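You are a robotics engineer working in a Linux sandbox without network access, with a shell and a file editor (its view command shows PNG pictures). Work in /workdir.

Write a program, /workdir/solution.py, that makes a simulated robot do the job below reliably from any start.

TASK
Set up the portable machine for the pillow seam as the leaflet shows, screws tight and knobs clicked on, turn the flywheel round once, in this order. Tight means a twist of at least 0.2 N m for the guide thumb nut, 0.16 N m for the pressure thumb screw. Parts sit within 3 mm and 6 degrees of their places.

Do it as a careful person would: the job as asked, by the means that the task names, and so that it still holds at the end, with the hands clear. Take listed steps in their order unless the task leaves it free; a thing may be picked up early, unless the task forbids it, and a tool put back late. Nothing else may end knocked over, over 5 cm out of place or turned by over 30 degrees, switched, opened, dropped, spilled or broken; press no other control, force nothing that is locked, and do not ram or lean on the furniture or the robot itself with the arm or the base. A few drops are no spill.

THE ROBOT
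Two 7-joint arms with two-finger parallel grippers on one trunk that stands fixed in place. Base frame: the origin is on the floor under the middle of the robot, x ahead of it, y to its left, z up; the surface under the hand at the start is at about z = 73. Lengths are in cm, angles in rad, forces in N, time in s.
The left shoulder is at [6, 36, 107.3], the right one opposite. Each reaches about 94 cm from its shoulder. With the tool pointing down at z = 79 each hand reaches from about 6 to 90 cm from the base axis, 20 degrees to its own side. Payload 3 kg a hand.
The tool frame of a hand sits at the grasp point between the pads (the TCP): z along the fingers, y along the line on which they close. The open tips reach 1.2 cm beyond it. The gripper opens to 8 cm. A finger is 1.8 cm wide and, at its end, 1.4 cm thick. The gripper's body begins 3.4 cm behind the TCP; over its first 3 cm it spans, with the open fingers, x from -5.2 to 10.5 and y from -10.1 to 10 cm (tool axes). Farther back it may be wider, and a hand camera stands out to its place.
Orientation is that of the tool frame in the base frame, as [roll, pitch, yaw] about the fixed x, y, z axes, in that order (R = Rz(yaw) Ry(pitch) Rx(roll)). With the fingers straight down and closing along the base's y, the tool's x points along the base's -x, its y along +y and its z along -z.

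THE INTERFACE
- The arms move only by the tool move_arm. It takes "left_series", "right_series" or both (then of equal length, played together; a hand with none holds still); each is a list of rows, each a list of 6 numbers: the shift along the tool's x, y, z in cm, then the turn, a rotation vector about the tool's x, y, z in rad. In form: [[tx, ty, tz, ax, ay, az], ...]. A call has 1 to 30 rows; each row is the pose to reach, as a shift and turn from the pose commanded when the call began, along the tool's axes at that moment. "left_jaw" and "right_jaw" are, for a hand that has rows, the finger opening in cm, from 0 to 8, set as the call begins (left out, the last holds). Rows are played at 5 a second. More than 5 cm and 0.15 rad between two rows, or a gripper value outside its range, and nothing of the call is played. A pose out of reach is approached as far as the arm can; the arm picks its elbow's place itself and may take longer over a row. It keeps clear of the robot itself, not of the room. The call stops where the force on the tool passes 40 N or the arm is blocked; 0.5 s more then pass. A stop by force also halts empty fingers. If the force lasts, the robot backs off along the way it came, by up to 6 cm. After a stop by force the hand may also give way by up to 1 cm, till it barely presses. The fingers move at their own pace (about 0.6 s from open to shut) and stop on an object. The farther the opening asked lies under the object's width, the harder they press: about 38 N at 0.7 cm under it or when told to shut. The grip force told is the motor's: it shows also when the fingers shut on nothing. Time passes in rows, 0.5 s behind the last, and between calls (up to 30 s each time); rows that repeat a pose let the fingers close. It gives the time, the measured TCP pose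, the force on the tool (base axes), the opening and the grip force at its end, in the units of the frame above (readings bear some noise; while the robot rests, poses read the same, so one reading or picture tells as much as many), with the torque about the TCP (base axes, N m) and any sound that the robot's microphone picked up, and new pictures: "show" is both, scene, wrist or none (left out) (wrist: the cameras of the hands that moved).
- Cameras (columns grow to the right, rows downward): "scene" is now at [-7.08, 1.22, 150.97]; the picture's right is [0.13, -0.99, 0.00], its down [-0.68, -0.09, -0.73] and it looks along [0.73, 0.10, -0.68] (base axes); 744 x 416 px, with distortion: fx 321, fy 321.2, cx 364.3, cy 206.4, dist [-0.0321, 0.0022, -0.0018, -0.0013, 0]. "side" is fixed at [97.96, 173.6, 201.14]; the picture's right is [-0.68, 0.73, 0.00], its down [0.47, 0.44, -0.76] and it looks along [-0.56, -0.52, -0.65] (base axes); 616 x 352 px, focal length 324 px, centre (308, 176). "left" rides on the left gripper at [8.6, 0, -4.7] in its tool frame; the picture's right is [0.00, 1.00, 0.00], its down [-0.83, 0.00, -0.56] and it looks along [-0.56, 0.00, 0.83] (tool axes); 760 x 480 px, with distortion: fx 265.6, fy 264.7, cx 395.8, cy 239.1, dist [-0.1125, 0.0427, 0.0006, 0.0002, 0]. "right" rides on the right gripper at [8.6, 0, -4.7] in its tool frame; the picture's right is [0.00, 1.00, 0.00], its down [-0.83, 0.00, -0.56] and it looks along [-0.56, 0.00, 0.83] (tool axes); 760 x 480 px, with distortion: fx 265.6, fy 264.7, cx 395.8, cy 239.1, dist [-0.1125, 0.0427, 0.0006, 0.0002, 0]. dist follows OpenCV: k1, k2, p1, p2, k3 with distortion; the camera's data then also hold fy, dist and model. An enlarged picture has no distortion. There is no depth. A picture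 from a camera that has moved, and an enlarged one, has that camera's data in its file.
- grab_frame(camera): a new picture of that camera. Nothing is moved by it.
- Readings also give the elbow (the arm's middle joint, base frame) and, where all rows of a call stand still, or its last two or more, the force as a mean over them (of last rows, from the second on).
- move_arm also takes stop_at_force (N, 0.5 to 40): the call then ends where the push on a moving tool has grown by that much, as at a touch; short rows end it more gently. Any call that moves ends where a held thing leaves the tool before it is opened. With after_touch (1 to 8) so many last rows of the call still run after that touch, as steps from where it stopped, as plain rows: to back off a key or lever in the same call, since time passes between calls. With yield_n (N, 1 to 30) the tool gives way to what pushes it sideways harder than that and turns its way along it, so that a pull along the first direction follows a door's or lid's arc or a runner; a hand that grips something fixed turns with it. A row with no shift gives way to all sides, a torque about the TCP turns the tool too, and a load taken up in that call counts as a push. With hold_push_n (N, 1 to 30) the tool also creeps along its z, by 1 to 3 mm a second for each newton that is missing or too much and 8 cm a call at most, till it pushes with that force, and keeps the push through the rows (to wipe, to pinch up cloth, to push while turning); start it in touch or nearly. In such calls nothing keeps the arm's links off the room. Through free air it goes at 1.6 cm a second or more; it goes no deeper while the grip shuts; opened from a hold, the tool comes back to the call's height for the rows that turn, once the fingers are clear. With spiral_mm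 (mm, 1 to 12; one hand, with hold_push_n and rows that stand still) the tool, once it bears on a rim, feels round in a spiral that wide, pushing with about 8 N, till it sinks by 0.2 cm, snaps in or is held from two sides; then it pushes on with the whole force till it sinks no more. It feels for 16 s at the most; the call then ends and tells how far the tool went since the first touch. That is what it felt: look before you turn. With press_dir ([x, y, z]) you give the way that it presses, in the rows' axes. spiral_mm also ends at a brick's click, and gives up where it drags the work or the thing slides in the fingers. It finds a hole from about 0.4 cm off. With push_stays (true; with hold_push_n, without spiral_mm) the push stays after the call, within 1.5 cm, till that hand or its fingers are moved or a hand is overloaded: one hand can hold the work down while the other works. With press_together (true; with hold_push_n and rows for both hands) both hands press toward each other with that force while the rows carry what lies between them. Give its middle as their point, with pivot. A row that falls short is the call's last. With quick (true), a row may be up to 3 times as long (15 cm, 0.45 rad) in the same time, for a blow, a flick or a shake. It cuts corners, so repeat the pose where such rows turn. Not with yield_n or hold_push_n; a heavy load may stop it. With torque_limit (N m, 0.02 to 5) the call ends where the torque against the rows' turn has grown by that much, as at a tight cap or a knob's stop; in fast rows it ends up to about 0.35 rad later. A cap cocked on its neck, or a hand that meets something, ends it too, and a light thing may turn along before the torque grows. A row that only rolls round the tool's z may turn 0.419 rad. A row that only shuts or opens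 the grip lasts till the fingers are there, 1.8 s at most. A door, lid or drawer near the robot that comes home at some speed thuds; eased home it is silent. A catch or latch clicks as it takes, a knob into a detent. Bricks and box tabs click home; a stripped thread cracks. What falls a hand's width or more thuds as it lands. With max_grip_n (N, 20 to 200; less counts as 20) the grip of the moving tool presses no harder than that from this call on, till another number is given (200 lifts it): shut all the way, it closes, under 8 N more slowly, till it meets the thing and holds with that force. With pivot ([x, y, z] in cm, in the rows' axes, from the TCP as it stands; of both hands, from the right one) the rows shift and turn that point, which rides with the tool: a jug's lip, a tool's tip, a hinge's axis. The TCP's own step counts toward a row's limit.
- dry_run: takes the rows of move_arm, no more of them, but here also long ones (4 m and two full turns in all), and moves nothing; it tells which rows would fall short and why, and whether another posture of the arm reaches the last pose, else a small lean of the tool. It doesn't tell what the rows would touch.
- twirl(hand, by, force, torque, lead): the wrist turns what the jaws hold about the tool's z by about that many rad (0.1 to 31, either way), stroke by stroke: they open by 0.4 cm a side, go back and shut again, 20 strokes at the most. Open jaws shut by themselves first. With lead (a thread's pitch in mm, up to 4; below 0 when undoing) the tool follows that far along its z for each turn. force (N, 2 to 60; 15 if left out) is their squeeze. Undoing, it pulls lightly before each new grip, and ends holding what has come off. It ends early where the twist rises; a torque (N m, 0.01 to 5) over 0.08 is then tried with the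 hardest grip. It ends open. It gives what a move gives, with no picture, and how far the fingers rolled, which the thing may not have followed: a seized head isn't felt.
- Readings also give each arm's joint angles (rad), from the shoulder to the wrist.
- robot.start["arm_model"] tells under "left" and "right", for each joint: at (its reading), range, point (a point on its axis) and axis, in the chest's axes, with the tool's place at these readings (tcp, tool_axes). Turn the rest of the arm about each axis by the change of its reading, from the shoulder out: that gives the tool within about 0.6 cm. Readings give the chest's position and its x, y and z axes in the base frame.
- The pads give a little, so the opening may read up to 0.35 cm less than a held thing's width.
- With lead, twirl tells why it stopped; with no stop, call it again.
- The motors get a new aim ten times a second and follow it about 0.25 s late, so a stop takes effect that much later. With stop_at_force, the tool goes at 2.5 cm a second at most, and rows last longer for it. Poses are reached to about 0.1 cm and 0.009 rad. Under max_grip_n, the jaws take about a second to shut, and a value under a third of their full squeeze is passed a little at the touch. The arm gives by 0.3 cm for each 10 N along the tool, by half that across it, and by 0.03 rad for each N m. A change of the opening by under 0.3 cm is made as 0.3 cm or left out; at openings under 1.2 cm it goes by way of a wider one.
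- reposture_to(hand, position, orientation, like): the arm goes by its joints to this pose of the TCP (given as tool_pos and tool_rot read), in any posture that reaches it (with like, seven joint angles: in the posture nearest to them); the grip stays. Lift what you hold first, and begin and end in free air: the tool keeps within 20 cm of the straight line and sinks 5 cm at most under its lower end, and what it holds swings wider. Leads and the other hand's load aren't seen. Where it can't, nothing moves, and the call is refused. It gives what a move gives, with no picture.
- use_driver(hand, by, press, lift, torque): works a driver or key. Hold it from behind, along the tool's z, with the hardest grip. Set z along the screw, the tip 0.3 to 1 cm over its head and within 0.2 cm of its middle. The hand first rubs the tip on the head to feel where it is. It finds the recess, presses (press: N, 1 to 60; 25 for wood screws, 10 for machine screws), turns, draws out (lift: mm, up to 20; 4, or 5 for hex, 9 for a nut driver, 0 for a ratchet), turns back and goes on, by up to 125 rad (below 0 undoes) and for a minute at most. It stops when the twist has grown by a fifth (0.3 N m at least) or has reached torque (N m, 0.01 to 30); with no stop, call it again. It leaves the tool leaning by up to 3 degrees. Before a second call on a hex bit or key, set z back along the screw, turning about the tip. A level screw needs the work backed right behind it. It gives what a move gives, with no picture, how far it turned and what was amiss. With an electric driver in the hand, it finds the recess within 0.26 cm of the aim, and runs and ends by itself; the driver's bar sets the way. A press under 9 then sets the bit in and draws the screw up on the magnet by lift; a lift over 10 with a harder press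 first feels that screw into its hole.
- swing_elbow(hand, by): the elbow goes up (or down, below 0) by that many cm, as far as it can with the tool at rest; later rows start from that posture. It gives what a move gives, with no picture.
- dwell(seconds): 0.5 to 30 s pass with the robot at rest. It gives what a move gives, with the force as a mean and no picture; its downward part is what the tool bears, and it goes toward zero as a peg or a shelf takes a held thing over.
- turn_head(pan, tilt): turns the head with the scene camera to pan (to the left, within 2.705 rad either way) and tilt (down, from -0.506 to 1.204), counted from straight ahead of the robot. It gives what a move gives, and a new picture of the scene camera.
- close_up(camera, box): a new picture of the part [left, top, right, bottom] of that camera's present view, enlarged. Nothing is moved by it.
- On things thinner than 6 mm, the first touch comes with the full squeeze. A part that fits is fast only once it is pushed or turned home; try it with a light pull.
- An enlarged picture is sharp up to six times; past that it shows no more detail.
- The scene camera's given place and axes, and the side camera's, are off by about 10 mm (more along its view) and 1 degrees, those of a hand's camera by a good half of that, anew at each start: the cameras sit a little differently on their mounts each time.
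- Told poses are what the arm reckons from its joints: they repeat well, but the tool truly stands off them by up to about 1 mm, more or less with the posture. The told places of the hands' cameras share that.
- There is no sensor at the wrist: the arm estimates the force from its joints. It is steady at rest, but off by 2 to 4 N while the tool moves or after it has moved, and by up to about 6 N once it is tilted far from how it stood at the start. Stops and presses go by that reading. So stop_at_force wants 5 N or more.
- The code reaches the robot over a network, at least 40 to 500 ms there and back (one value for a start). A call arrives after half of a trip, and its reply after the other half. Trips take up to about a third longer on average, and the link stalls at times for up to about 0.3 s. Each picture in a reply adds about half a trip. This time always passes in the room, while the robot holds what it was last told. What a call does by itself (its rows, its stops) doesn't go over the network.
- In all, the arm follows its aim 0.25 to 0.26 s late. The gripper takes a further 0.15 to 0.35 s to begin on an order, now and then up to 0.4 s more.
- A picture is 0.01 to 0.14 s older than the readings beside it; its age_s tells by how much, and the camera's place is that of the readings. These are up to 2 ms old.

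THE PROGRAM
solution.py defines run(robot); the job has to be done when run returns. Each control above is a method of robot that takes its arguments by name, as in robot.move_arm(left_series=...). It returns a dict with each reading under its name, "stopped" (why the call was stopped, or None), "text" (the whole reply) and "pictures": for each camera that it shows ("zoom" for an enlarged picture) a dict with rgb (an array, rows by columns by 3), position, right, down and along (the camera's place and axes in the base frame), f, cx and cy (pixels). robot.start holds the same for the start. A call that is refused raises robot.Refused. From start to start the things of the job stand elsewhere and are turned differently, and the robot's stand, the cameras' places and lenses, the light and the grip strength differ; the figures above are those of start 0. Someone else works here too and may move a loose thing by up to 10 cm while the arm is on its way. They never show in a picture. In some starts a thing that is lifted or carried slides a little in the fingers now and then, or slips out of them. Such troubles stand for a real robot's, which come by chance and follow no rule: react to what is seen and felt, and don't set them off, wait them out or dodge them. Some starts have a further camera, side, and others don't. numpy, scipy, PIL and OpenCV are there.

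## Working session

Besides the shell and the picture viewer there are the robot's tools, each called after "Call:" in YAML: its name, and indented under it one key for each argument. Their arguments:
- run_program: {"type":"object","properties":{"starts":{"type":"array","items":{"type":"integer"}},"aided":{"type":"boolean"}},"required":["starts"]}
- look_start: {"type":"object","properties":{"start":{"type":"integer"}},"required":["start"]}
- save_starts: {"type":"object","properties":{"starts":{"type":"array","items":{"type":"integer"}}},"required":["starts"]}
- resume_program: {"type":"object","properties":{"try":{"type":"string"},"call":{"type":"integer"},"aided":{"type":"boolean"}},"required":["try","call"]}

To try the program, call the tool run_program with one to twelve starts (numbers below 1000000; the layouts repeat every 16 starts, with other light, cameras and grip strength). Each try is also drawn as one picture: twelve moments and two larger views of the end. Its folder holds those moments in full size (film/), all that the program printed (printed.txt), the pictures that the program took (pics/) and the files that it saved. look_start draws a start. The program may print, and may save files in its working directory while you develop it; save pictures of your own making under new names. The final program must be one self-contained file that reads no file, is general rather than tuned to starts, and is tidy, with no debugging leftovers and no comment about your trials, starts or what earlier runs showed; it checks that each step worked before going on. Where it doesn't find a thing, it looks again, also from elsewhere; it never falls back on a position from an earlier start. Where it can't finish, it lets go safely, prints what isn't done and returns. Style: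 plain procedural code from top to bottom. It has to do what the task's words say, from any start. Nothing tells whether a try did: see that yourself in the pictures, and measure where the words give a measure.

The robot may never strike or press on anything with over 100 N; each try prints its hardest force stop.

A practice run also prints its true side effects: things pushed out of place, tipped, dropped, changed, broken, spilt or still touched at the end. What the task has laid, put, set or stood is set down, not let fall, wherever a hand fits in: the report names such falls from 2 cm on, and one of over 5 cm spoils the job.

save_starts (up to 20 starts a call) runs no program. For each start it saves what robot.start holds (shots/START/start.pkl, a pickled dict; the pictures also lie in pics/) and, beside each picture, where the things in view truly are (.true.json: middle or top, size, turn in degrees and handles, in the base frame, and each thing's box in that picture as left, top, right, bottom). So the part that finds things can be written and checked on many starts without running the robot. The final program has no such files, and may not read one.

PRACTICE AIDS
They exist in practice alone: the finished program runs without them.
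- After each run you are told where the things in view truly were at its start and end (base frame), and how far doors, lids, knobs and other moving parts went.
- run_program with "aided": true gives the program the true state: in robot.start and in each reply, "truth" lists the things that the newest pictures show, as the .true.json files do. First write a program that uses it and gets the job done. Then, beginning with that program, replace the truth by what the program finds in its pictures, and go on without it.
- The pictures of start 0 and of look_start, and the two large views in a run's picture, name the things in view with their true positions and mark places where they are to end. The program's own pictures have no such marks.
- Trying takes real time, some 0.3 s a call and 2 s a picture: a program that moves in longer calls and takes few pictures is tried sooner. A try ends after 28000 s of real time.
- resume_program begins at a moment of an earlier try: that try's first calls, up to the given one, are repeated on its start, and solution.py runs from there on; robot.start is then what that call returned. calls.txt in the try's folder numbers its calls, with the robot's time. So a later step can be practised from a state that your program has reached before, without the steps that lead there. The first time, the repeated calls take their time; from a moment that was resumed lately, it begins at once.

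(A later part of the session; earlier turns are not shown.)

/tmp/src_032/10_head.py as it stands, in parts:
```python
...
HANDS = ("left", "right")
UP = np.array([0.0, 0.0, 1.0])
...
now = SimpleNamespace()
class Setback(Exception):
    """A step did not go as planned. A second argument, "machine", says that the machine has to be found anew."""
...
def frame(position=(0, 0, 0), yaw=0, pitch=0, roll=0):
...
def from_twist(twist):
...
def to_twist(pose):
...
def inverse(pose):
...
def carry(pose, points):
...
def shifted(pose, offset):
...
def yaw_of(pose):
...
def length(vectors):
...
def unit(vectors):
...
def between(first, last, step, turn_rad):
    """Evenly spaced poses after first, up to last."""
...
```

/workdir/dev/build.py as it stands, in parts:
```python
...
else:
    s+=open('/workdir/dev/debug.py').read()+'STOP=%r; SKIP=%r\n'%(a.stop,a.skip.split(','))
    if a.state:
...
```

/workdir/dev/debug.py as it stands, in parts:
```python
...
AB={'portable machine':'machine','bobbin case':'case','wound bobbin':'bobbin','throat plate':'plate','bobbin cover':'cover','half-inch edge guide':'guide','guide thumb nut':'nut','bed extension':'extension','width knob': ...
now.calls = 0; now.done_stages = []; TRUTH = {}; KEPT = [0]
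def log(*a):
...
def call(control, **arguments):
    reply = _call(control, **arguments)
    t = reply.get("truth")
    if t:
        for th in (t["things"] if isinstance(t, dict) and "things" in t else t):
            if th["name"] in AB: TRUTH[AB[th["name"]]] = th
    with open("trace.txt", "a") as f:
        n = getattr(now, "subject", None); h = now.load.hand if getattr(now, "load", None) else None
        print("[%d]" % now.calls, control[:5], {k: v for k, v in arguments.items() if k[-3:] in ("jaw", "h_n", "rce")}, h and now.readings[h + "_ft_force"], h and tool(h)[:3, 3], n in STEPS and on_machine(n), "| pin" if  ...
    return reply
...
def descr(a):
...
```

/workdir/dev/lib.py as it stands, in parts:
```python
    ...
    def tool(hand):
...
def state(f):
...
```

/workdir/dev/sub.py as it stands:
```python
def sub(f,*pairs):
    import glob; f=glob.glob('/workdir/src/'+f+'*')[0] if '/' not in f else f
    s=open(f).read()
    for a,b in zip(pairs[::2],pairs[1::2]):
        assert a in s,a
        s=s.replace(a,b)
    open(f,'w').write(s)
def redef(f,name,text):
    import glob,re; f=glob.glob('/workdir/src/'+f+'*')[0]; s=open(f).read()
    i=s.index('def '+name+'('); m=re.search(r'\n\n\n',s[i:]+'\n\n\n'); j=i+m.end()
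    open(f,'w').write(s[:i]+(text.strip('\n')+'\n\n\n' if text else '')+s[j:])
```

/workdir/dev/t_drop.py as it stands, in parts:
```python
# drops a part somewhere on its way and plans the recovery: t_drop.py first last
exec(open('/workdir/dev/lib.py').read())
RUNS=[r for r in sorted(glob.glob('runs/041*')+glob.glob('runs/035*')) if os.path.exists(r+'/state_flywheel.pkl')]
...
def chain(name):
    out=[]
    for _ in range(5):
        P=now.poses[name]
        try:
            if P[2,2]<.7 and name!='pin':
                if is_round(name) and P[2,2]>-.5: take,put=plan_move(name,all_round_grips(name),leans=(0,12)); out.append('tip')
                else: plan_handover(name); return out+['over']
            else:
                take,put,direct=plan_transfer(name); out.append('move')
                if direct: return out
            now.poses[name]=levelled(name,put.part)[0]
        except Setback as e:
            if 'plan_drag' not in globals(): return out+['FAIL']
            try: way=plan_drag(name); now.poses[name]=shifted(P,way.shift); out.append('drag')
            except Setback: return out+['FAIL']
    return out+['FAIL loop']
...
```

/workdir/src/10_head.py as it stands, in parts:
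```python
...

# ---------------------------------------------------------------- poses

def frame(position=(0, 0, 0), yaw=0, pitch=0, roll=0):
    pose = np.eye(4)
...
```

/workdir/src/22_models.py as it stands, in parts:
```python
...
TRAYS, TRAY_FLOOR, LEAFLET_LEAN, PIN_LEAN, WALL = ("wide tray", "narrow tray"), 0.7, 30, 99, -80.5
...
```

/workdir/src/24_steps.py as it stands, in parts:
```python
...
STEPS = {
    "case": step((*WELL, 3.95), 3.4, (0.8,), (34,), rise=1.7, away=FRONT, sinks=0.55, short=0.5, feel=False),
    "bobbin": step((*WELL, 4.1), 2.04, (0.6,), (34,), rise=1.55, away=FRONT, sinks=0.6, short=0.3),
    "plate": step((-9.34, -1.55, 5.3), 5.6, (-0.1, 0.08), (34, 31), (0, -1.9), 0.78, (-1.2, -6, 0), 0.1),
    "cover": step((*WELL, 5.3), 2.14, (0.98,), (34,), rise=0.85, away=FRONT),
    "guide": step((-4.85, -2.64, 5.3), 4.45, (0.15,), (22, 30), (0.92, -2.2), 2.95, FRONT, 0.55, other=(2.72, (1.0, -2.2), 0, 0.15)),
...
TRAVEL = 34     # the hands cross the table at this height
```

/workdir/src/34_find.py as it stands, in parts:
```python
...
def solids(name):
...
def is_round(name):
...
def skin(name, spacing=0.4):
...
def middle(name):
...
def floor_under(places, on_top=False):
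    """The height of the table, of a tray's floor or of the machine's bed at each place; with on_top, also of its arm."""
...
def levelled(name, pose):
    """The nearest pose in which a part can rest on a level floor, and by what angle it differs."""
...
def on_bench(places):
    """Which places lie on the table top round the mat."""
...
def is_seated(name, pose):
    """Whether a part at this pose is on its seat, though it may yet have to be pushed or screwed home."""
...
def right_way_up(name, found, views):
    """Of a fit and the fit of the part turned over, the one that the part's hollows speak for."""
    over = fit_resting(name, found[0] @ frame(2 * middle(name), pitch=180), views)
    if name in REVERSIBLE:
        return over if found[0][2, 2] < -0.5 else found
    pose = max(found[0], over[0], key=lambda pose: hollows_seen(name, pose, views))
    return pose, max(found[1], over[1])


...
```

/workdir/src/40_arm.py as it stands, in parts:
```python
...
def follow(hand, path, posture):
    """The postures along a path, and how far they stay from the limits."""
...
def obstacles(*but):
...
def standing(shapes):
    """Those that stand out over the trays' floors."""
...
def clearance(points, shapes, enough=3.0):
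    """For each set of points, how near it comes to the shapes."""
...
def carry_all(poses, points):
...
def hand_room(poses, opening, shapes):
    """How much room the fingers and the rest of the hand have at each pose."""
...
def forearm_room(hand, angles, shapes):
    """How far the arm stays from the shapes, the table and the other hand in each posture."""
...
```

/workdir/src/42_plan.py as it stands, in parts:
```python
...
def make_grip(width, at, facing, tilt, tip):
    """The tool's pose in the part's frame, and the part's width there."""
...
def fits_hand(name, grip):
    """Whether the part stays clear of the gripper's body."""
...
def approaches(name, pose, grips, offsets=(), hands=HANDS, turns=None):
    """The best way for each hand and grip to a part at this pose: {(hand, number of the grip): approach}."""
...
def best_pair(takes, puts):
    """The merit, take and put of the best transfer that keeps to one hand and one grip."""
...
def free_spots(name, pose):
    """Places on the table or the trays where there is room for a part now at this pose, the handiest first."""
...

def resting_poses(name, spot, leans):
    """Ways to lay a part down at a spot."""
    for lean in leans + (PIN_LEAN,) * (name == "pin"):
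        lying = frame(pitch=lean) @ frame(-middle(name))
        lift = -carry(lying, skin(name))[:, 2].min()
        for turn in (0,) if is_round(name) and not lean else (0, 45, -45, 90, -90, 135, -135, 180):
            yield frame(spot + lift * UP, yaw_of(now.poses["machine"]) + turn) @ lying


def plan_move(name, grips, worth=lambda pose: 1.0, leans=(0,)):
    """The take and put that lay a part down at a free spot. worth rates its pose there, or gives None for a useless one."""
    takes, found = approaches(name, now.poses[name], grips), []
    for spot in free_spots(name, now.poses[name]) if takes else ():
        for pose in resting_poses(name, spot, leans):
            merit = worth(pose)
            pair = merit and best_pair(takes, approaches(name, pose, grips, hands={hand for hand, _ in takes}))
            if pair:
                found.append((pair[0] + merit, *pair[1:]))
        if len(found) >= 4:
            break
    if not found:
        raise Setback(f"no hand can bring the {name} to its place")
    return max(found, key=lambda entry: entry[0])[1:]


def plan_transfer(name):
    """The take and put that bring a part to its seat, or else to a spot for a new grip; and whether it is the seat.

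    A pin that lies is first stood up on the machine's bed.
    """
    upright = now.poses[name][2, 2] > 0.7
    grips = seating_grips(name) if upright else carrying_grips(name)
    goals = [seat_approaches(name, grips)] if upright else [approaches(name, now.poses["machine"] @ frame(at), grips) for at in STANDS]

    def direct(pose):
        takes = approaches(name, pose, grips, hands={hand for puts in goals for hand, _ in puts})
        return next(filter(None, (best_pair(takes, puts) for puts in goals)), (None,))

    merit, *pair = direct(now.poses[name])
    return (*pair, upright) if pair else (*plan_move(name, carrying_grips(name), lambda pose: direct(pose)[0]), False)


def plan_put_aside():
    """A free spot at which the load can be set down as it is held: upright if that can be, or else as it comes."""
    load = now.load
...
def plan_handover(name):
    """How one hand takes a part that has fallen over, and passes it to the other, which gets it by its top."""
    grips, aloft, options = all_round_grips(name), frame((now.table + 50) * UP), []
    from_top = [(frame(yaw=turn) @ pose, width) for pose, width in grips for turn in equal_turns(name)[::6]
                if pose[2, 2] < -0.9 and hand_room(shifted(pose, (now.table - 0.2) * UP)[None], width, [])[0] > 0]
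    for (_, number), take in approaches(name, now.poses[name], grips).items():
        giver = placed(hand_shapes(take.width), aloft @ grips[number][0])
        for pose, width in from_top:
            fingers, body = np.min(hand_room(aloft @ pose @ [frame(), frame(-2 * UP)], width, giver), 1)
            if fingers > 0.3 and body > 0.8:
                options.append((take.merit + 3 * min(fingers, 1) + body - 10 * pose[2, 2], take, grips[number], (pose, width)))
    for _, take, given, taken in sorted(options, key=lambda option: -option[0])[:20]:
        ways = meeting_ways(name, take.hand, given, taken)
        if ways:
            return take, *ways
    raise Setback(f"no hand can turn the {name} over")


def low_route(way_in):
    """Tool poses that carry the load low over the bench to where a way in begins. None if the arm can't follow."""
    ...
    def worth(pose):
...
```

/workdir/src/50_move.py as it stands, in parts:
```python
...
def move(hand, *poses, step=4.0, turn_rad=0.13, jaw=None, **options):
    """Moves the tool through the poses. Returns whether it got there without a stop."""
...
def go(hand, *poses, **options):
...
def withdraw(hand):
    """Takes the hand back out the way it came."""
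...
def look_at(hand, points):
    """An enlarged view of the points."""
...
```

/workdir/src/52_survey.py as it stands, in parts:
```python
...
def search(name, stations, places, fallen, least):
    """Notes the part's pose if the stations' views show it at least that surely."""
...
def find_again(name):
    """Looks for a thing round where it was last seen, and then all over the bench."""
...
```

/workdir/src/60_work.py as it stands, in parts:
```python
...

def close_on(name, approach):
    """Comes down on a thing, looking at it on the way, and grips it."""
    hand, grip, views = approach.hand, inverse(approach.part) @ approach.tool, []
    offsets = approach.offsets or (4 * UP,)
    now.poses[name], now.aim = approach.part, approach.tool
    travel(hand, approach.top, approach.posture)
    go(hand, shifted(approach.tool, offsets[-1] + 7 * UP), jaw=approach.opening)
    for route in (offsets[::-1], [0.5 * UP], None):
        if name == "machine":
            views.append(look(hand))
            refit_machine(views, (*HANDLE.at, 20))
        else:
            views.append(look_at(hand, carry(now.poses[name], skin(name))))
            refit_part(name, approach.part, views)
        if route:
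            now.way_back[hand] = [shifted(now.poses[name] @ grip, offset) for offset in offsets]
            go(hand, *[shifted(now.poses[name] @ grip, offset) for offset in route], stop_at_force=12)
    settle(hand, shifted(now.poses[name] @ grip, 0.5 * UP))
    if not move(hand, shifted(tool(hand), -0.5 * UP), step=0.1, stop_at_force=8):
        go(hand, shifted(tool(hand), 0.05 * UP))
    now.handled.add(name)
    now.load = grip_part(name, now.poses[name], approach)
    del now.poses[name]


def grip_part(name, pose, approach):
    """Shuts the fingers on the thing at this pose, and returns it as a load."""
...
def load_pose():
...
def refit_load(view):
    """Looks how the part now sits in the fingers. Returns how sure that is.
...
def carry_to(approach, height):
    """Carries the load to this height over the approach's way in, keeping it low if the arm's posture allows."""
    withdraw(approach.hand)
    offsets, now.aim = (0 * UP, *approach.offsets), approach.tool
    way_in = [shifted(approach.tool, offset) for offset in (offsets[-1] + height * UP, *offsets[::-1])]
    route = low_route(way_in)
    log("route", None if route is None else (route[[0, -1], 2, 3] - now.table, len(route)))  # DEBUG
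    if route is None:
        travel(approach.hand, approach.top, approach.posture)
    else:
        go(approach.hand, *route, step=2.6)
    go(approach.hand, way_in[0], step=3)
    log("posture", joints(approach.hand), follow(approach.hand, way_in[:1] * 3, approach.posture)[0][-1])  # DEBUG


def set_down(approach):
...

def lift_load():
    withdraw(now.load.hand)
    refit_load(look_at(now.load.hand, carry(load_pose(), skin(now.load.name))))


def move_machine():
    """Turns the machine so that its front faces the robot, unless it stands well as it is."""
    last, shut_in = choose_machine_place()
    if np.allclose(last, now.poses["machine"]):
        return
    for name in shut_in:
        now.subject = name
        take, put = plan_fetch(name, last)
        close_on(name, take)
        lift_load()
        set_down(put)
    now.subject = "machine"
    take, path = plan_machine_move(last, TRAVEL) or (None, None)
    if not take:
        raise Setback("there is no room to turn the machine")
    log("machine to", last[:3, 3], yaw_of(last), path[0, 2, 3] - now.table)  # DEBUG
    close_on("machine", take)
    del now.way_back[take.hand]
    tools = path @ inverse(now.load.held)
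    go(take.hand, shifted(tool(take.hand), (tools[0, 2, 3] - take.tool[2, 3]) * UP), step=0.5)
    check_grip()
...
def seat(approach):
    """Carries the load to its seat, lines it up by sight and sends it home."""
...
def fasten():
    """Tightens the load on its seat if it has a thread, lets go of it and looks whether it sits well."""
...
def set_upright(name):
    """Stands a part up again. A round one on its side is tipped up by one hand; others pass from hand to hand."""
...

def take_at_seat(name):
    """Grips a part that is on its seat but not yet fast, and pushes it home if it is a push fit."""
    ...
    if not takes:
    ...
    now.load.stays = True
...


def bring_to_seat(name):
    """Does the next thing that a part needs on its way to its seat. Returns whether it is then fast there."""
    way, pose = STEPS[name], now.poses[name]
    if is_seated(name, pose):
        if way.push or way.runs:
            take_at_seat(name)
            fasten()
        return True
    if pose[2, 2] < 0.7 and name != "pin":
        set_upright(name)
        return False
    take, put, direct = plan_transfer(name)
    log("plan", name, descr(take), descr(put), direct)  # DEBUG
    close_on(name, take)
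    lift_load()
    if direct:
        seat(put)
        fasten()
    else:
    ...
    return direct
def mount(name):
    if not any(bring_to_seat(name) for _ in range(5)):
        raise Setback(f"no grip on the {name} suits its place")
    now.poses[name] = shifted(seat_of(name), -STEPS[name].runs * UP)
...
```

```bash
cd /workdir; cat > /tmp/e1.py <<'E'
exec(open('dev/sub.py').read())
redef('42','all_round_grips','''
def all_round_grips(name, narrowest=2):
    """Grips on a part's main body from every side, for one that has fallen over or is hemmed in."""
    body, grips = solids(name)[0], []
    sides = [frame(yaw=yaw) for yaw in ((90,) if body.round else (0, 90, 180, 270))]
    sides += [frame(roll=90), frame(roll=-90)] * (narrowest < 2 or not body.round)
    for past, side, along, tilt in product((0.45, 0.15), sides, (-2.7, 2.7) if body.half[1] > 4 else (0,), range(0, 360, 10)):
        pose = body.pose @ frame((0, along, 0)) @ side @ frame(pitch=tilt) @ frame((past - 1.2) * UP)
        width = round(2 * abs(side[:3, 1]) @ body.half, 2)
        if narrowest < width < 6 and not (body.round and side[2, 2] < 0.5 and tilt) and fits_hand(name, (pose, width)):
            grips.append((pose, width))
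    return grips
''')
redef('42','resting_poses','''
def resting_poses(name, spot, leans):
    """Ways to lay a part down at a spot. A lean of None keeps it as it lies."""
    for lean in leans + (PIN_LEAN,) * (name == "pin"):
        lying = levelled(name, now.poses[name])[0] if lean is None else frame(pitch=lean)
        lying = shifted(lying, -carry(lying, middle(name)))
        lift = -carry(lying, skin(name))[:, 2].min()
        for turn in (0,) if is_round(name) and abs(lying[2, 2]) > 0.99 else (0, 45, -45, 90, -90, 135, -135, 180):
            yield frame(spot + lift * UP, yaw_of(now.poses["machine"]) + turn) @ lying
''')
redef('42','plan_move','''
def plan_move(name, grips, worth=lambda pose: 1.0, leans=(0,)):
    """The take and put that lay a part down at a free spot. worth rates its pose there, or gives None for a useless one."""
    grips = [grips[number] for number in sorted({number for _, number in approaches(name, now.poses[name], grips)})]
    takes, found = approaches(name, now.poses[name], grips), []
    for spot in free_spots(name, now.poses[name])[:12] if takes else ():
        for pose in resting_poses(name, spot, leans):
            merit = worth(pose)
            pair = merit and best_pair(takes, approaches(name, pose, grips, hands={hand for hand, _ in takes}))
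            if pair:
                found.append((pair[0] + merit, *pair[1:]))
        if len(found) >= 4:
            break
    if not found:
        raise NoWay(f"no hand can bring the {name} to its place")
    return max(found, key=lambda entry: entry[0])[1:]


def plan_drag(name):
    """How the shut fingertips come down on a part that no grip gets at. Its way out leads into the open."""
    pose, shapes = now.poses[name], standing(obstacles(name))
    body = carry(pose, skin(name))
    top = body[body[:, 2] > body[:, 2].max() - 0.25]
    spot = inverse(pose) @ frame(top[length(top - top.mean(0) - UP).argmin()])
    grips = [(spot @ make_grip(0, (0, 0), yaw, tilt, 0)[0], 0) for tilt in (0, 20, -20, 40, -40, -60) for yaw in range(0, 360, 20)]
    shifts = np.array([frame(yaw=yaw)[:3, 0] * far for yaw in range(0, 360, 20) for far in (3, 6, 10)])
    rooms = np.array([clearance(body + 0.3 * UP + part * shifts[:, None], shapes, 6.0) for part in np.linspace(0, 1, 11)])
    ends = body.mean(0) + shifts
    free = (rooms.min(0) > np.minimum(rooms[0], 0.3) - 0.05) & (floor_under(ends) == floor_under(body.mean(0))) & on_bench(ends[:, :2] - (5, 0))
    for i in sorted(np.flatnonzero(free), key=lambda i: 0.2 * shifts[i, 0] + 0.1 * length(shifts[i]) - rooms[-1, i]):
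        ways = approaches(name, pose, grips, (0.7 * UP, 0.7 * UP + shifts[i]), turns=(0,))
        if ways:
            return max(ways.values(), key=lambda way: way.merit)
    raise NoWay(f"no hand gets at the {name}")
''')
sub('42','raise Setback(f"no hand can turn the {name} over")','raise NoWay(f"no hand can turn the {name} over")')
sub('10','''

# ---------------------------------------------------------------- poses''','''

class NoWay(Setback):
    """No way was found to handle a part where it lies."""


# ---------------------------------------------------------------- poses''')
sub('dev/t_drop.py','''            if 'plan_drag' not in globals(): return out+['FAIL']
            try: way=plan_drag(name); now.poses[name]=shifted(P,way.shift); out.append('drag')
''','''            try: now.poses[name]=plan_move(name,all_round_grips(name,1),leans=(None,))[1].part; out.append('clear'); continue
            except Setback: pass
            try: way=plan_drag(name); now.poses[name]=shifted(P,way.offsets[1]-way.offsets[0]); out.append('drag')
''')
E
python3 /tmp/e1.py
(timeout 570 python3 dev/t_drop.py 1,3,7,9,14,18,19,22,24,33,35,37,38,40,44,52,54,39,45 > /tmp/d0.txt 2>&1 &) ; timeout 570 python3 dev/t_drop.py 153,154,159,162,163,172,176,177,188,189,197,199,165 > /tmp/d1.txt 2>&1; while pgrep -f t_drop.py >/dev/null; do sleep 2; done; cat /tmp/d?.txt | tr -d "'"
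```

```text
1 144 bobbin 90 at 73,33,2 m -14,-1 machine 0.0 case 3.3 [FAIL] 1s
3 155 cover 0 at 56,26,1 m -20,-13 wide tray 0.0 machine 3.8 [clear, move] 4s
7 158 width knob 90 at 72,-7,2 m 25,6 narrow tray 1.5 leaflet 5.3 [drag, tip, move] 3s
9 144 screw 0 at 87,14,1 m 5,12 machine 4.1 leaflet 4.2 [FAIL] 12s
14 130 cap 0 at 66,6,6 m -3,-2 guide 0.0 nut 0.1 [FAIL] 4s
18 157 cover 0 at 41,41,1 m -45,-17 wide tray 0.1 nut 7.9 [clear, move] 4s
19 151 guide 0 at 61,23,1 m -12,-11 machine 0.0 case 3.5 [clear, move, move] 5s
22 154 width knob 0 at 71,-4,1 m 5,9 machine 0.0 leaflet 8.5 [FAIL] 4s
24 136 screw 0 at 73,-15,1 m 19,1 machine 0.0 narrow tray 7.5 [FAIL] 2s
33 157 cover 0 at 51,13,1 m -16,-12 machine 2.6 wide tray 3.1 [clear, move] 3s
35 129 nut 90 at 60,11,1 m -10,-8 machine 0.1 plate 2.3 [FAIL] 2s
37 131 width knob 180 at 75,8,1 m 7,9 machine 0.8 leaflet 3.2 [FAIL] 2s
38 133 tension knob 0 at 73,10,6 m -1,3 machine 0.3 guide 3.3 [FAIL] 3s
40 148 spare bobbin 90 at 52,-32,1 m 47,-8 narrow tray 0.1 spool 8.2 [drag, tip, move] 4s
44 152 cap 0 at 74,-4,6 m 8,4 machine 0.3 basket 9.0 [FAIL] 3s
52 159 width knob 90 at 81,-14,2 m 29,11 narrow tray 2.2 leaflet 7.7 [clear, clear, clear, clear, clear, FAIL loop] 45s
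54 134 screw 0 at 70,-3,6 m 5,7 machine 0.3 basket 9.0 [FAIL] 3s
39 159 screw 90 at 69,-8,1 m 22,-2 machine 3.1 narrow tray 5.4 [clear, clear, clear, clear, clear, FAIL loop] 49s
45 158 case 90 at 54,32,2 m -14,-11 machine 2.8 wide tray 4.7 [clear, clear, clear, clear, clear, FAIL loop] 51s
153 153 cover 180 at 75,15,6 m -6,-1 plate 0.0 machine 0.3 [FAIL] 2s
154 134 guide 180 at 75,19,1 m -18,8 wide tray 0.0 machine 0.3 [drag, drag, drag, drag, drag, FAIL loop] 17s
159 157 screw 180 at 78,-18,1 m 19,8 machine 0.5 leaflet 2.9 [FAIL] 2s
162 148 felt 0 at 70,4,6 m 9,3 machine 0.0 basket 9.0 [FAIL] 3s
163 144 spool 0 at 81,4,8 m 16,6 machine 0.0 leaflet 8.3 [FAIL] 2s
172 135 width knob 0 at 77,-14,1 m 26,5 leaflet 1.7 narrow tray 2.2 [FAIL] 3s
176 133 pin 99 at 74,-24,2 m 33,-2 felt 0.0 narrow tray 1.5 [clear, move, move] 9s
177 153 felt 0 at 84,-12,0 m 21,8 machine 2.2 narrow tray 5.9 [drag, move] 7s
188 144 tension knob 0 at 78,14,6 m 5,3 machine 0.3 guide 7.7 [FAIL] 3s
189 136 screw 0 at 70,4,6 m 0,1 machine 0.3 guide 4.0 [FAIL] 3s
197 158 plate 180 at 70,32,5 m -13,4 machine 0.3 case 0.8 [FAIL] 2s
199 144 guide 180 at 89,46,1 m -27,14 machine 7.4 wide tray 8.0 [drag, over] 3s
165 151 case 90 at 66,20,7 m -9,-6 machine 0.3 basket 9.0 [clear, clear, clear, clear, clear, FAIL loop] 43s
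```

```bash
cd /workdir; python3 - <<'E'
import glob,re
from collections import defaultdict
D=defaultdict(list)
for f in sorted(glob.glob('runs/041*/log.txt')):
    for l in open(f):
        if '=====' in l: s=l.split('===== ')[1].strip()
        m=re.search(r'route \(array\(\[\s*([\d.]+)\s*,\s*([\d.]+)\s*\]\), (\d+)',l)
        if m: D[s].append('%.0f-%.0f'%(float(m[1]),float(m[2])))
        elif 'route None' in l: D[s].append('None')
for k,v in D.items(): print('%-13s'%k,' '.join(v))
E
grep -h "plan screw\|plan width\|plan spool\|plan cap" runs/041_start15[1-4]/log.txt | cut -d' ' -f4-20 | cut -c1-70
```

```text
case          9-16 9-16 10-10 9-16 9-16 15-16 18-18 12-16 9-16 21-21 9-16 9-16 9-16 9-16
bobbin        9-15 21-21 9-15 15-15 9-16 9-15 9-16 9-16 24-24 9-15 9-9 9-15 9-9 9-9 9-16
plate         8-8 8-14 26-26 9-8 18-18 8-14 8-14 8-14 8-14 8-14 20-20 8-8 8-14 8-14 8-14
cover         9-16 9-9 9-16 9-16 9-16 9-16 9-16 9-9 9-16 9-17 9-16 18-18 9-16
guide         8-8 8-18 9-9 9-18 8-8 9-18 8-8 8-18 26-26 9-18 20-20 9-18 None 9-27 27-8 9-18 18-18 8-8 8-18 27-27 9-18 8-8 9-18
nut           9-18 33-33 9-18 9-18 9-18 9-18 9-18 12-18 9-18 9-18 9-18
extension     None None None None None None None None None None None
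width knob    8-8 8-27 27-27 21-26 18-27 9-27 21-27 9-27 27-27 9-27 21-27 9-27 24-27 24-27
tension knob  8-27 9-9 23-26 8-8 8-26 8-27 21-27 9-27 14-27 9-27 8-27 8-27 8-27
screw         9-9 9-27 18-18 24-27 9-9 9-27 9-20 9-27 9-9 9-27 21-21 18-27 21-21 9-27 24-24 9-27 9-9 9-27 21-27 9-9 9-27 8-9 9-27
spare bobbin  9-28 11-28 8-28 8-28 8-28 8-28 8-28 9-28 8-28 8-28 8-28
pin           8-8 9-9 13-29 24-23 13-29 8-8 9-9 13-29 8-8 9-9 13-29 8-8 None 13-30 21-20 13-29 None 14-30 15-14 14-30 8-8 None 13-29 18-20 13-29 None 14-30
felt          None 17-33 None None None None None None None None None
spool         11-11 11-35 11-35 11-35 11-36 11-35 11-36 11-36 11-36 11-35 11-36 11-36
cap           9-33 8-33 8-33 9-33 8-33 14-33 8-33 8-33 8-33 8-33 9-33
machine       9-9 9-9
width knob r(71,-21) y0 t15 m5.2 r(74,9) y31 t15 m6.4 True
screw r(76,-27) y-0 t-0 m7.7 r(49,-6) y31 t0 m8.3 False
screw l(49,-6) y-44 t0 m8.3 l(74,21) y-14 t-0 m8.3 True
spool r(59,-27) y15 t15 m7.5 r(74,3) y31 t15 m7.2 True
cap r(48,-20) y135 t15 m7.0 r(74,3) y31 t15 m7.5 True
width knob r(86,-29) y15 t15 m6.2 r(70,2) y24 t15 m6.4 True
screw r(79,-37) y-45 t-0 m7.6 r(52,6) y24 t0 m8.2 False
screw l(52,6) y-6 t0 m8.2 l(69,13) y-21 t0 m8.3 True
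spool r(59,-35) y0 t0 m8.3 r(72,-5) y24 t-0 m7.9 True
cap r(64,-30) y13 t-0 m8.3 r(72,-5) y24 t-0 m8.2 True
width knob r(64,-45) y-9 t15 m7.5 r(77,8) y30 t15 m5.2 True
screw r(84,-26) y0 t-0 m8.2 r(61,-6) y1 t0 m8.1 False
screw l(61,-6) y1 t0 m8.1 l(77,19) y-14 t0 m8.3 True
spool r(69,-31) y0 t15 m7.5 r(78,1) y31 t15 m7.2 True
cap r(76,-15) y90 t15 m4.8 r(78,1) y30 t15 m7.5 True
width knob r(74,-20) y-30 t-20 m5.8 r(49,12) y139 t-20 m6.8 False
width knob l(49,12) y-26 t0 m8.3 l(65,0) y-26 t-0 m7.4 True
screw r(77,-38) y-0 t-0 m8.1 r(49,12) y5 t0 m8.1 False
screw l(49,12) y-25 t0 m8.3 l(68,12) y-25 t-0 m8.3 True
spool r(53,-39) y-0 t-0 m8.3 r(64,-6) y34 t0 m7.8 True
cap r(49,-16) y-15 t0 m7.2 r(64,-6) y35 t0 m8.2 True
```

```bash
cd /workdir; cat > /tmp/e1.py <<'E'
exec(open('dev/sub.py').read())
redef('42','low_route','''
def carrying_paths(first, last, body):
    """Ways for a tool that holds these points from one pose to another: straight, or along the machine's front."""
    machine, least = now.poses["machine"], to_twist(last @ inverse(first)) * (0, 0, 0, 1, 1, 1)
    for level, turn in product(range(6, TRAVEL, 3), (least, least - 2 * np.pi * unit(least))):
        low = [now.table + level - carry(pose, body)[:, 2].min() + pose[2, 3] for pose in (first, last)]
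        start, end = (np.r_[pose[:2, 3], max(pose[2, 3], z)] for pose, z in zip((first, last), low))
        ways = [([start, end], [])]
        for lane in (-13, -18):
            near, far = (np.r_[carry(machine, (carry(inverse(machine), at)[0], lane, 0))[:2], max(low)] for at in (start, end))
            ways += product(([start, far], [start, near, far]), ([end], [np.r_[far[:2], end[2]], end]))
        for turning, rest in ways:
            corners = np.array([first[:3, 3], *turning, *rest, last[:3, 3]])
            turned = np.r_[0, 0, np.cumsum(length(np.diff(turning, axis=0)) + 0.1), np.full(len(rest) + 1, np.inf)]
            poses = np.array([from_twist(min(part, 1) * turn) @ first for part in turned / turned[len(turning)]])
            counts = np.maximum(length(np.diff(corners, axis=0)) / 2.5, length(turn) / 0.12 * np.diff(np.minimum(turned / turned[len(turning)], 1)))
            marks = np.r_[0, np.cumsum(np.ceil(counts))]
            steps = np.transpose([np.interp(np.arange(marks[-1] + 1), marks, values)
                                  for values in (*corners.T, np.minimum(turned / turned[len(turning)], 1))])
            path = np.array([from_twist(part * turn) @ first for part in steps[:, 3]])
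            path[:, :3, 3] = steps[:, :3]
            yield path


def hazard(path):
    """How much of a path is high up, over or behind the machine, or by the table's edge."""
    x, y, z = carry(inverse(now.poses["machine"]), path[:, :3, 3]).T
    return np.sum(z + 30 * (abs(x) < 25) * (y > -10) + 20 * ~on_bench(path[:, :2, 3] - (8, 0)) + 100 * ~on_bench(path[:, :2, 3] - (2, 0)))


def safe_route(way_in):
    """Tool poses that carry the load to where a way in begins, at the least hazard. None if the arm can't follow."""
    load, shapes = now.load, obstacles()
    body = carry(load.held, skin(load.name))
    for path in sorted(carrying_paths(tool(load.hand), way_in[0], body), key=hazard):
        room = np.min([clearance(carry_all(path, body), shapes), *hand_room(path, load.width, shapes)], 0)
        steps = np.arange(len(path))
        if np.all(room > np.min([room[0] + 0.2 * steps, room[-1] + 0.2 * steps[::-1]], 0).clip(0.5, 2.2) - 0.4):
            postures, margin = follow(load.hand, [*path, *way_in], joints(load.hand))
            if margin > 0.15 and forearm_room(load.hand, postures, shapes).min() > 1:
                return path
    return None
''')
sub('42','''            turned = np.r_[0, 0, np.cumsum(length(np.diff(turning, axis=0)) + 0.1), np.full(len(rest) + 1, np.inf)]
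            poses = np.array([from_twist(min(part, 1) * turn) @ first for part in turned / turned[len(turning)]])
            counts = np.maximum(length(np.diff(corners, axis=0)) / 2.5, length(turn) / 0.12 * np.diff(np.minimum(turned / turned[len(turning)], 1)))
            marks = np.r_[0, np.cumsum(np.ceil(counts))]
            steps = np.transpose([np.interp(np.arange(marks[-1] + 1), marks, values)
                                  for values in (*corners.T, np.minimum(turned / turned[len(turning)], 1))])
''','''            legs = length(np.diff(corners, axis=0))
            turns = np.r_[0, legs[1:len(turning)] + 0.1, np.zeros(len(rest) + 1)]
            marks = np.cumsum(np.ceil(np.r_[0, np.maximum(legs / 2.5, length(turn) / 0.12 * turns / turns.sum())]))
            steps = np.transpose([np.interp(np.arange(marks[-1] + 1), marks, values)
                                  for values in (*corners.T, np.cumsum([0, *turns]) / turns.sum())])
''')
sub('60','low_route(way_in)','safe_route(way_in)')
E
python3 /tmp/e1.py
cat > dev/t_route.py <<'E'
exec(open('/workdir/dev/lib.py').read())
J={}
def joints(h): return J[h]
for R in sys.argv[1].split(','):
  out=[]
  for name in (sys.argv[2].split(',') if len(sys.argv)>2 else STEPS):
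    state('runs/%s/state_%s.pkl'%(R,name.replace(' ',''))); now.failed=[]
    for _ in range(3):
        take,put,direct=plan_transfer(name); h=take.hand; del now.poses[name]
        now.load=SimpleNamespace(name=name,hand=h,held=inverse(take.tool)@take.part,width=take.width,opening=take.opening)
        now.tools[h]=shifted(take.tool,(take.offsets or (4*UP,))[-1]); J[h]=follow(h,between(take.top,now.tools[h],3,.1),take.posture)[0][-1]
        o=(0*UP,*put.offsets); way_in=[shifted(put.tool,x) for x in (o[-1]+(STEPS[name].overview if direct else 3)*UP,*o[::-1])]
        t=time.time(); p=safe_route(way_in)
        if p is None:
            sh=obstacles(); q,m=follow(h,way_in,put.posture); out.append('%s None(%.0fs %s m%.2f f%.1f)'%(name,time.time()-t,np.ravel(hand_room(np.array([now.tools[h],way_in[0]]),take.width,sh)).round(1),m,forearm_room(h,q,sh).min()))
        else: out.append('%s n%d z%.0f h%.0f %.0fs'%(name,len(p),p[len(p)//3,2,3]-73,hazard(p),time.time()-t))
        now.poses[name]=put.part
        if direct: break
  print(R,'; '.join(out))
E
python3 dev/t_route.py 041_start151,041_start152 > /tmp/r0.txt & python3 dev/t_route.py 041_start153,041_start145; wait; cat /tmp/r0.txt
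```

```text
041_start153 case n12 z8 h216 0s; bobbin n15 z8 h199 0s; plate n12 z10 h308 0s; cover n19 z8 h280 0s; guide n25 z7 h712 1s; guide n9 z10 h217 0s; nut n20 z8 h214 0s; extension None(21s [3. 3. 3. 3.] m0.50 f0.9); width knob n38 z8 h642 0s; tension knob n30 z8 h778 0s; screw n23 z8 h227 0s; screw n28 z8 h606 0s; spare bobbin n18 z15 h498 0s; pin n36 z23 h970 3s; pin n11 z21 h585 0s; felt None(14s [3. 3. 3. 3.] m0.65 f0.9); spool n19 z18 h690 0s; cap None(6s [3.  3.  0.9 3. ] m0.54 f4.5)
041_start145 case n11 z10 h397 0s; bobbin n25 z8 h600 0s; plate n14 z10 h419 0s; cover n8 z8 h64 0s; cover n10 z10 h380 0s; guide n22 z10 h211 0s; guide n28 z11 h636 0s; nut n29 z23 h1041 2s; extension None(19s [3. 3. 3. 3.] m0.40 f0.9); width knob n38 z26 h1855 1s; width knob n16 z18 h723 0s; tension knob n15 z11 h384 0s; tension knob n24 z25 h927 0s; screw n23 z20 h353 0s; screw n26 z26 h1042 0s; spare bobbin n25 z15 h747 0s; pin n39 z29 h1573 1s; pin n11 z21 h586 0s; felt n23 z19 h1021 0s; spool n18 z19 h738 0s; cap n18 z19 h622 0s
041_start151 case n15 z8 h174 0s; bobbin n20 z14 h340 1s; plate n11 z9 h145 0s; cover n17 z10 h267 0s; guide n20 z7 h143 0s; guide n9 z10 h137 0s; nut n16 z11 h229 0s; extension None(21s [3. 3. 3. 3.] m0.43 f0.9); width knob n33 z8 h604 0s; tension knob n26 z7 h545 0s; screw n18 z8 h130 0s; screw n28 z8 h566 0s; spare bobbin n22 z13 h611 0s; pin n14 z7 h97 0s; pin n35 z11 h484 0s; pin n11 z21 h586 0s; felt None(14s [3.  3.  2.6 3. ] m0.48 f0.9); spool n19 z18 h721 0s; cap n20 z15 h630 0s
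041_start152 case n14 z15 h448 0s; bobbin n12 z10 h347 0s; plate n15 z10 h467 0s; cover n14 z10 h378 0s; guide n29 z10 h972 1s; guide n9 z10 h277 0s; nut n17 z12 h530 0s; extension None(18s [3. 3. 3. 3.] m-1.00 f0.8); width knob n23 z23 h807 0s; tension knob None(5s [3.  3.  2.2 3. ] m0.88 f4.5); screw n34 z11 h537 0s; screw n15 z17 h638 0s; spare bobbin n21 z14 h561 0s; pin n16 z7 h199 0s; pin n18 z8 h480 0s; pin n10 z21 h528 0s; felt None(13s [3. 3. 3. 3.] m0.47 f0.9); spool n19 z19 h731 0s; cap n29 z7 h665 0s
```

```bash
cd /workdir; cat > /tmp/e1.py <<'E'
exec(open('dev/sub.py').read())
sub('42','''            if margin > 0.15 and forearm_room(load.hand, postures, shapes).min() > 1:
''','''            room = forearm_room(load.hand, postures, shapes)
            if margin > 0.15 and room.min() > 0.3 and room[1:len(path)].min() > min(room[0] - 0.1, 1):
''')
E
python3 /tmp/e1.py
cat > /tmp/t4.py <<'E'
import sys
src=open('/workdir/dev/t_route.py').read().replace("sh=obstacles(); q,m=","""sh=obstacles(); body=carry(now.load.held,skin(name))
            for path in list(carrying_paths(now.tools[h],way_in[0],body))[-36::9]:
                room=np.min([clearance(carry_all(path,body),sh),*hand_room(path,take.width,sh)],0); q,m=follow(h,path,J[h]); print(name,descr(take),descr(put),room.min().round(1),room[[0,-1]],round(m,2),q[0].round(1),q[-1].round(1))
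            q,m=""")
exec(src)
E
python3 /tmp/t4.py 041_start153 extension,felt,cap > /tmp/r0.txt & python3 /tmp/t4.py 041_start152 "extension,tension knob,felt"; wait; cat /tmp/r0.txt
```

```text
tension knob r(70,-22) y90 t15 m6.2 r(70,8) y9 t15 m6.3 1.4 [2.241 3.   ] 0.82 [-0.1  0.8  0.3  1.8  0.1  0.6 -1.5] [ 0.5  0.7  0.1  1.4 -0.2  0.9  0.6]
tension knob r(70,-22) y90 t15 m6.2 r(70,8) y9 t15 m6.3 1.4 [2.241 3.   ] -1.0 [-0.1  0.8  0.3  1.8  0.1  0.6 -1.5] [-0.2  1.4  1.6  1.3 -1.6  1.5 -3.6]
tension knob r(70,-22) y90 t15 m6.2 r(70,8) y9 t15 m6.3 1.4 [2.241 3.   ] 0.76 [-0.1  0.8  0.3  1.8  0.1  0.6 -1.5] [ 0.5  0.7  0.2  1.4 -0.3  0.9  0.6]
tension knob r(70,-22) y90 t15 m6.2 r(70,8) y9 t15 m6.3 1.4 [2.241 3.   ] -1.0 [-0.1  0.8  0.3  1.8  0.1  0.6 -1.5] [-0.2  1.4  1.6  1.3 -1.6  1.5 -3.6]
041_start152 extension n17 z19 h479 0s; tension knob None(6s [3.  3.  2.2 3. ] m0.88 f4.5); felt n17 z19 h603 0s
cap r(76,-15) y90 t15 m4.8 r(78,1) y30 t15 m7.5 0.2 [0.876 3.   ] 0.54 [ 0.   0.9  0.3  1.5  0.1  0.7 -1.4] [ 0.4  0.8  0.1  1.  -0.   1.1 -0. ]
cap r(76,-15) y90 t15 m4.8 r(78,1) y30 t15 m7.5 0.2 [0.876 3.   ] -1.0 [ 0.   0.9  0.3  1.5  0.1  0.7 -1.4] [-0.2  1.4  1.7  1.  -1.5  1.5 -3.6]
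cap r(76,-15) y90 t15 m4.8 r(78,1) y30 t15 m7.5 0.2 [0.876 3.   ] 0.5 [ 0.   0.9  0.3  1.5  0.1  0.7 -1.4] [ 0.4  0.8  0.1  1.  -0.   1.1 -0. ]
cap r(76,-15) y90 t15 m4.8 r(78,1) y30 t15 m7.5 0.2 [0.876 3.   ] -1.0 [ 0.   0.9  0.3  1.5  0.1  0.7 -1.4] [ 0.1  1.  -2.9  0.5 -2.5  2.2 -3.6]
041_start153 extension n10 z12 h254 0s; felt n52 z22 h1335 5s; cap None(6s [3.  3.  0.9 3. ] m0.54 f4.5)
```

```bash
cd /workdir; cat > /tmp/e1.py <<'E'
exec(open('dev/sub.py').read())
sub('42','''        steps = np.arange(len(path))
        if np.all(room > np.min([room[0] + 0.2 * steps, room[-1] + 0.2 * steps[::-1]], 0).clip(0.5, 2.2) - 0.4):
''','''        sweep = carry_all(path, np.array([(0, 10, 0), (0, -10, 0)]))[..., :2]
        needs = [np.clip(room[end] - 0.1, 0, 0.6) + 0.15 * length(sweep - sweep[end]).max(1) for end in (0, -1)]
        if np.all(room > np.min(needs, 0).clip(0, 1.8)):
''')
E
python3 /tmp/e1.py
cat > /tmp/t5.py <<'E'
exec(open('/workdir/dev/lib.py').read())
for name in sys.argv[1].split(','):
    state('runs/041_start159/state_%s.pkl'%name.replace(' ','')); now.failed=[]
    spot=free_spots(name,now.poses[name])[0]; G=all_round_grips(name); print(name,spot)
    ang=lambda g:int(round(np.degrees(np.arctan2(g[0][1,2],-g[0][2,2]))))
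    for lean in (0,12,25):
        print(' put',lean,sorted({ang(G[n]) for P in resting_poses(name,spot,(lean,)) for _,n in approaches(name,P,G)}))
    for P in resting_poses(name,spot,(90,)):
        print(' take %.0f'%np.degrees(np.arctan2(P[1,2],P[0,2])),{h:(min([a for a in A if a>0],default=0),max([a for a in A if a<0],default=0)) for h in HANDS for A in [[ang(G[n]) for hh,n in approaches(name,P,G,hands=[h])]]})
E
python3 /tmp/t5.py screw > /tmp/r0.txt & python3 /tmp/t5.py case; wait; cat /tmp/r0.txt
```

```text
case [55.    18.    72.988]
 put 0 [-50, -40, -30, -20, -10, 0, 10, 20, 30]
 put 12 [-60, -50, -40, -30, -20, -10, 0, 10, 20, 30, 40]
 put 25 [-80, -70, -60, -50, -40, -30, -20, -10, 0, 10, 20, 30, 40, 50, 60]
 take -90 {'left': (90, -90), 'right': (0, -90)}
 take -45 {'left': (80, -80), 'right': (80, -80)}
 take -135 {'left': (40, -60), 'right': (40, -60)}
 take -0 {'left': (70, -100), 'right': (80, -100)}
 take 180 {'left': (40, -60), 'right': (40, -60)}
 take 45 {'left': (80, -80), 'right': (80, -80)}
 take 135 {'left': (40, -60), 'right': (40, -60)}
 take 90 {'left': (90, -90), 'right': (90, 0)}
screw [55.    -3.    72.988]
 put 0 [-50, -40, -30, -20, -10, 0, 10, 20, 30]
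 put 12 [-60, -50, -40, -30, -20, -10, 0, 10, 20, 30, 40]
 put 25 [-80, -70, -60, -50, -40, -30, -20, -10, 0, 10, 20, 30, 40, 50, 60]
 take -91 {'left': (70, 0), 'right': (40, -60)}
 take -46 {'left': (90, -90), 'right': (90, -90)}
 take -136 {'left': (60, -60), 'right': (40, -60)}
 take -1 {'left': (70, -80), 'right': (70, -80)}
 take 179 {'left': (40, -60), 'right': (40, -60)}
 take 44 {'left': (60, -80), 'right': (60, -80)}
 take 134 {'left': (40, -60), 'right': (40, -60)}
 take 89 {'left': (0, -90), 'right': (90, -110)}
```

```bash
cd /workdir; cat dev/build.py; cat > /tmp/e1.py <<'E'
exec(open('dev/sub.py').read())
sub('34','''        return over if found[0][2, 2] < -0.5 else found
''','''        return over if found[0][:3, 2] @ (-0.5, 0, 1) < 0 else found
''','''"""Of a fit and the fit of the part turned over, the one that the part's hollows speak for."""''','''"""Of a fit and the fit of the part turned over, the one that the part's hollows speak for, or else the handier."""''')
sub('60','''def close_on(name, approach):
    """Comes down on a thing, looking at it on the way, and grips it."""''','''def come_down_on(name, approach):
    """Brings the fingers to a thing, looking at it on the way."""''',
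'''    now.handled.add(name)
    now.load = grip_part''','''    now.handled.add(name)


def close_on(name, approach):
    come_down_on(name, approach)
    now.load = grip_part''',
'''def take_at_seat(name):''','''def drag(name):
    """Draws a part into the open under the shut fingertips."""
    approach = plan_drag(name)
    hand, approach.opening = approach.hand, 0
    come_down_on(name, approach)
    del now.way_back[hand]
    move(hand, *[tool(hand)] * 5, shifted(tool(hand), approach.offsets[1] - approach.offsets[0]), step=0.4,
         hold_push_n=7, press_dir=(-UP @ tool(hand)[:3, :3]).tolist())
    go(hand, shifted(tool(hand), UP))


def bring_into_open(name):
    """Moves a part that can't be handled where it lies. One on its side is laid with its top toward the robot."""
    try:
        take, put = plan_move(name, all_round_grips(name, 1), lambda pose: 10 - 8 * pose[0, 2], (None,))
    except NoWay:
        log("plan drag", name)  # DEBUG
        return drag(name)
    log("plan clear", name, descr(take), descr(put))  # DEBUG
    pick_up(name, take)
    set_down(put)


def take_at_seat(name):''',
'''def lift_load():
    withdraw(now.load.hand)
    refit_load(look_at(now.load.hand, carry(load_pose(), skin(now.load.name))))''','''def pick_up(name, approach):
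    close_on(name, approach)
    withdraw(approach.hand)
    refit_load(look_at(approach.hand, carry(load_pose(), skin(name))))''',
'''        close_on(name, take)
        lift_load()
''','''        pick_up(name, take)
''','''    set_down(put)
    find_again(name)
''','''    set_down(put)
''')
redef('60','bring_to_seat','''
def bring_to_seat(name):
    """Does the next thing that a part needs on its way to its seat. Returns whether it is then fast there."""
    way, pose = STEPS[name], now.poses[name]
    if is_seated(name, pose):
        if way.push or way.runs:
            take_at_seat(name)
            fasten()
        return True
    try:
        if pose[2, 2] > 0.7 or name == "pin":
            return transfer(name)
        set_upright(name)
    except NoWay:
        bring_into_open(name)
    find_again(name)
    return False
''')
sub('60','def bring_to_seat(name):','''def transfer(name):
    """Fits a part, or else sets it down where it can be taken anew for that. Returns whether it is fitted."""
    take, put, direct = plan_transfer(name)
    log("plan", name, descr(take), descr(put), direct)  # DEBUG
    pick_up(name, take)
    if direct:
        seat(put)
        fasten()
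    else:
        set_down(put)
    return direct


def bring_to_seat(name):''','for _ in range(5)):\n        raise Setback(f"no grip','for _ in range(7)):\n        raise Setback(f"no grip')
sub('dev/debug.py','''    with open("trace.txt", "a") as f:''','''    if "machine" in TRUTH:
        m = np.r_[TRUTH["machine"]["centre"], TRUTH["machine"]["yaw"] / 8, TRUTH["machine"]["tilt"]]
        if LASTM and abs(m - LASTM[-1]).max() > 0.25 and now.subject != "machine": log("MOVED", (m - LASTM[-1]) * (1, 1, 1, 8, 1))
        LASTM.append(m)
    with open("trace.txt", "a") as f:''','KEPT = [0]','KEPT = [0]; LASTM = []')
sub('dev/t_drop.py','all_round_grips(name,1),leans=(None,))','all_round_grips(name,1),lambda P:10-8*P[0,2],(None,))')
E
python3 /tmp/e1.py; grep -n "lift_load" src/*; python3 dev/build.py --state runs/041_start156/state_plate.pkl --stop cover
```

```text
import glob,sys,base64,zlib,pickle,argparse
p=argparse.ArgumentParser(); p.add_argument('--state'); p.add_argument('--stop'); p.add_argument('--skip',default=''); p.add_argument('--extra'); p.add_argument('--final',action='store_true'); a=p.parse_args()
s=''.join(open(f).read().rstrip('\n')+'\n\n\n' for f in sorted(glob.glob('/workdir/src/*.py'))).rstrip('\n')+'\n'
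if a.final: s=''.join(l.replace('# FINAL ','') for l in s.splitlines(True) if '# DEBUG' not in l)
else:
    s+=open('/workdir/dev/debug.py').read()+'STOP=%r; SKIP=%r\n'%(a.stop,a.skip.split(','))
    if a.state:
        b=open(a.state,'rb').read(); s+='STATE=%r\n'%base64.b64encode(zlib.compress(b)); print('resume at call',pickle.loads(b)['calls'])
    if a.extra: s+=open(a.extra).read()
compile(s,'solution.py','exec'); open('/workdir/solution.py','w').write(s)
resume at call 158
```

Call:
resume_program:
  try: "041_start156"
  call: 173
  aided: true

```text
start 156: the program ran to its end; ended at 865 s after 319 calls; force stops 0; side effects: none; picture: runs/042_start156/film.png
truly, at the start (base frame, cm): portable machine middle [64.7, 17.9, 84.2], turned 147.0 degrees; bobbin case middle [51.3, 43.1, 74.4], turned -89.0 degrees; wound bobbin middle [62.4, 49.2, 74.3], turned 32.0 degrees; throat plate middle [60.8, 43.8, 74.7], turned -89.0 degrees; bobbin cover middle [51.0, 54.8, 74.5], turned -89.0 degrees; half-inch edge guide middle [72.0, 44.5, 74.3], turned -89.0 degrees; bed extension middle [68.4, 54.5, 75.6], turned -89.0 degrees; spool felt middle [66.8, -13.5, 74.7], turned -90.0 degrees; top spool middle [57.6, -19.0, 75.9], turned 28.0 degrees; spare bobbin middle [69.2, -22.4, 74.3], turned -7.0 degrees; guide thumb nut middle [56.7, 53.7, 74.4], turned -89.0 degrees; pressure thumb screw middle [74.2, -21.5, 74.5], turned -90.0 degrees; tension knob middle [52.0, -16.6, 74.5], turned 139.0 degrees; width knob middle [79.8, -5.9, 73.8], turned 112.0 degrees; spool holder pin middle [62.9, -19.0, 74.5], turned 3.0 degrees; spool cap middle [47.1, -4.2, 73.6], turned -118.0 degrees
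truly, at the end (base frame, cm): portable machine middle [70.4, 19.0, 84.2], turned -90.0 degrees; bobbin case middle [67.1, 28.4, 77.5], turned -73.0 degrees; wound bobbin middle [67.1, 28.5, 77.6], turned -39.0 degrees; throat plate middle [68.8, 28.4, 78.4], turned -90.0 degrees; bobbin cover middle [51.0, 54.8, 74.5], turned -89.0 degrees; half-inch edge guide middle [72.0, 44.5, 74.3], turned -89.0 degrees; bed extension middle [68.4, 54.5, 75.6], turned -89.0 degrees; spool felt middle [66.8, -13.5, 74.7], turned -90.0 degrees; top spool middle [57.6, -19.0, 75.9], turned 28.0 degrees; spare bobbin middle [69.2, -22.4, 74.3], turned -7.0 degrees; guide thumb nut middle [56.7, 53.7, 74.4], turned -89.0 degrees; pressure thumb screw middle [74.2, -21.5, 74.5], turned -90.0 degrees; tension knob middle [52.0, -16.6, 74.5], turned 139.0 degrees; width knob middle [79.8, -5.9, 73.8], turned 112.0 degrees; spool holder pin middle [62.9, -19.0, 74.5], turned 3.0 degrees; spool cap middle [47.1, -4.2, 73.6], turned -118.0 degrees
plate: the plate is not where it was
plate: the plate is not where it was
plate: the plate is not where it was
plate: the plate is not where it was
plate: the plate is not where it was
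plate: the plate is not where it was
plate: the plate is not where it was
```

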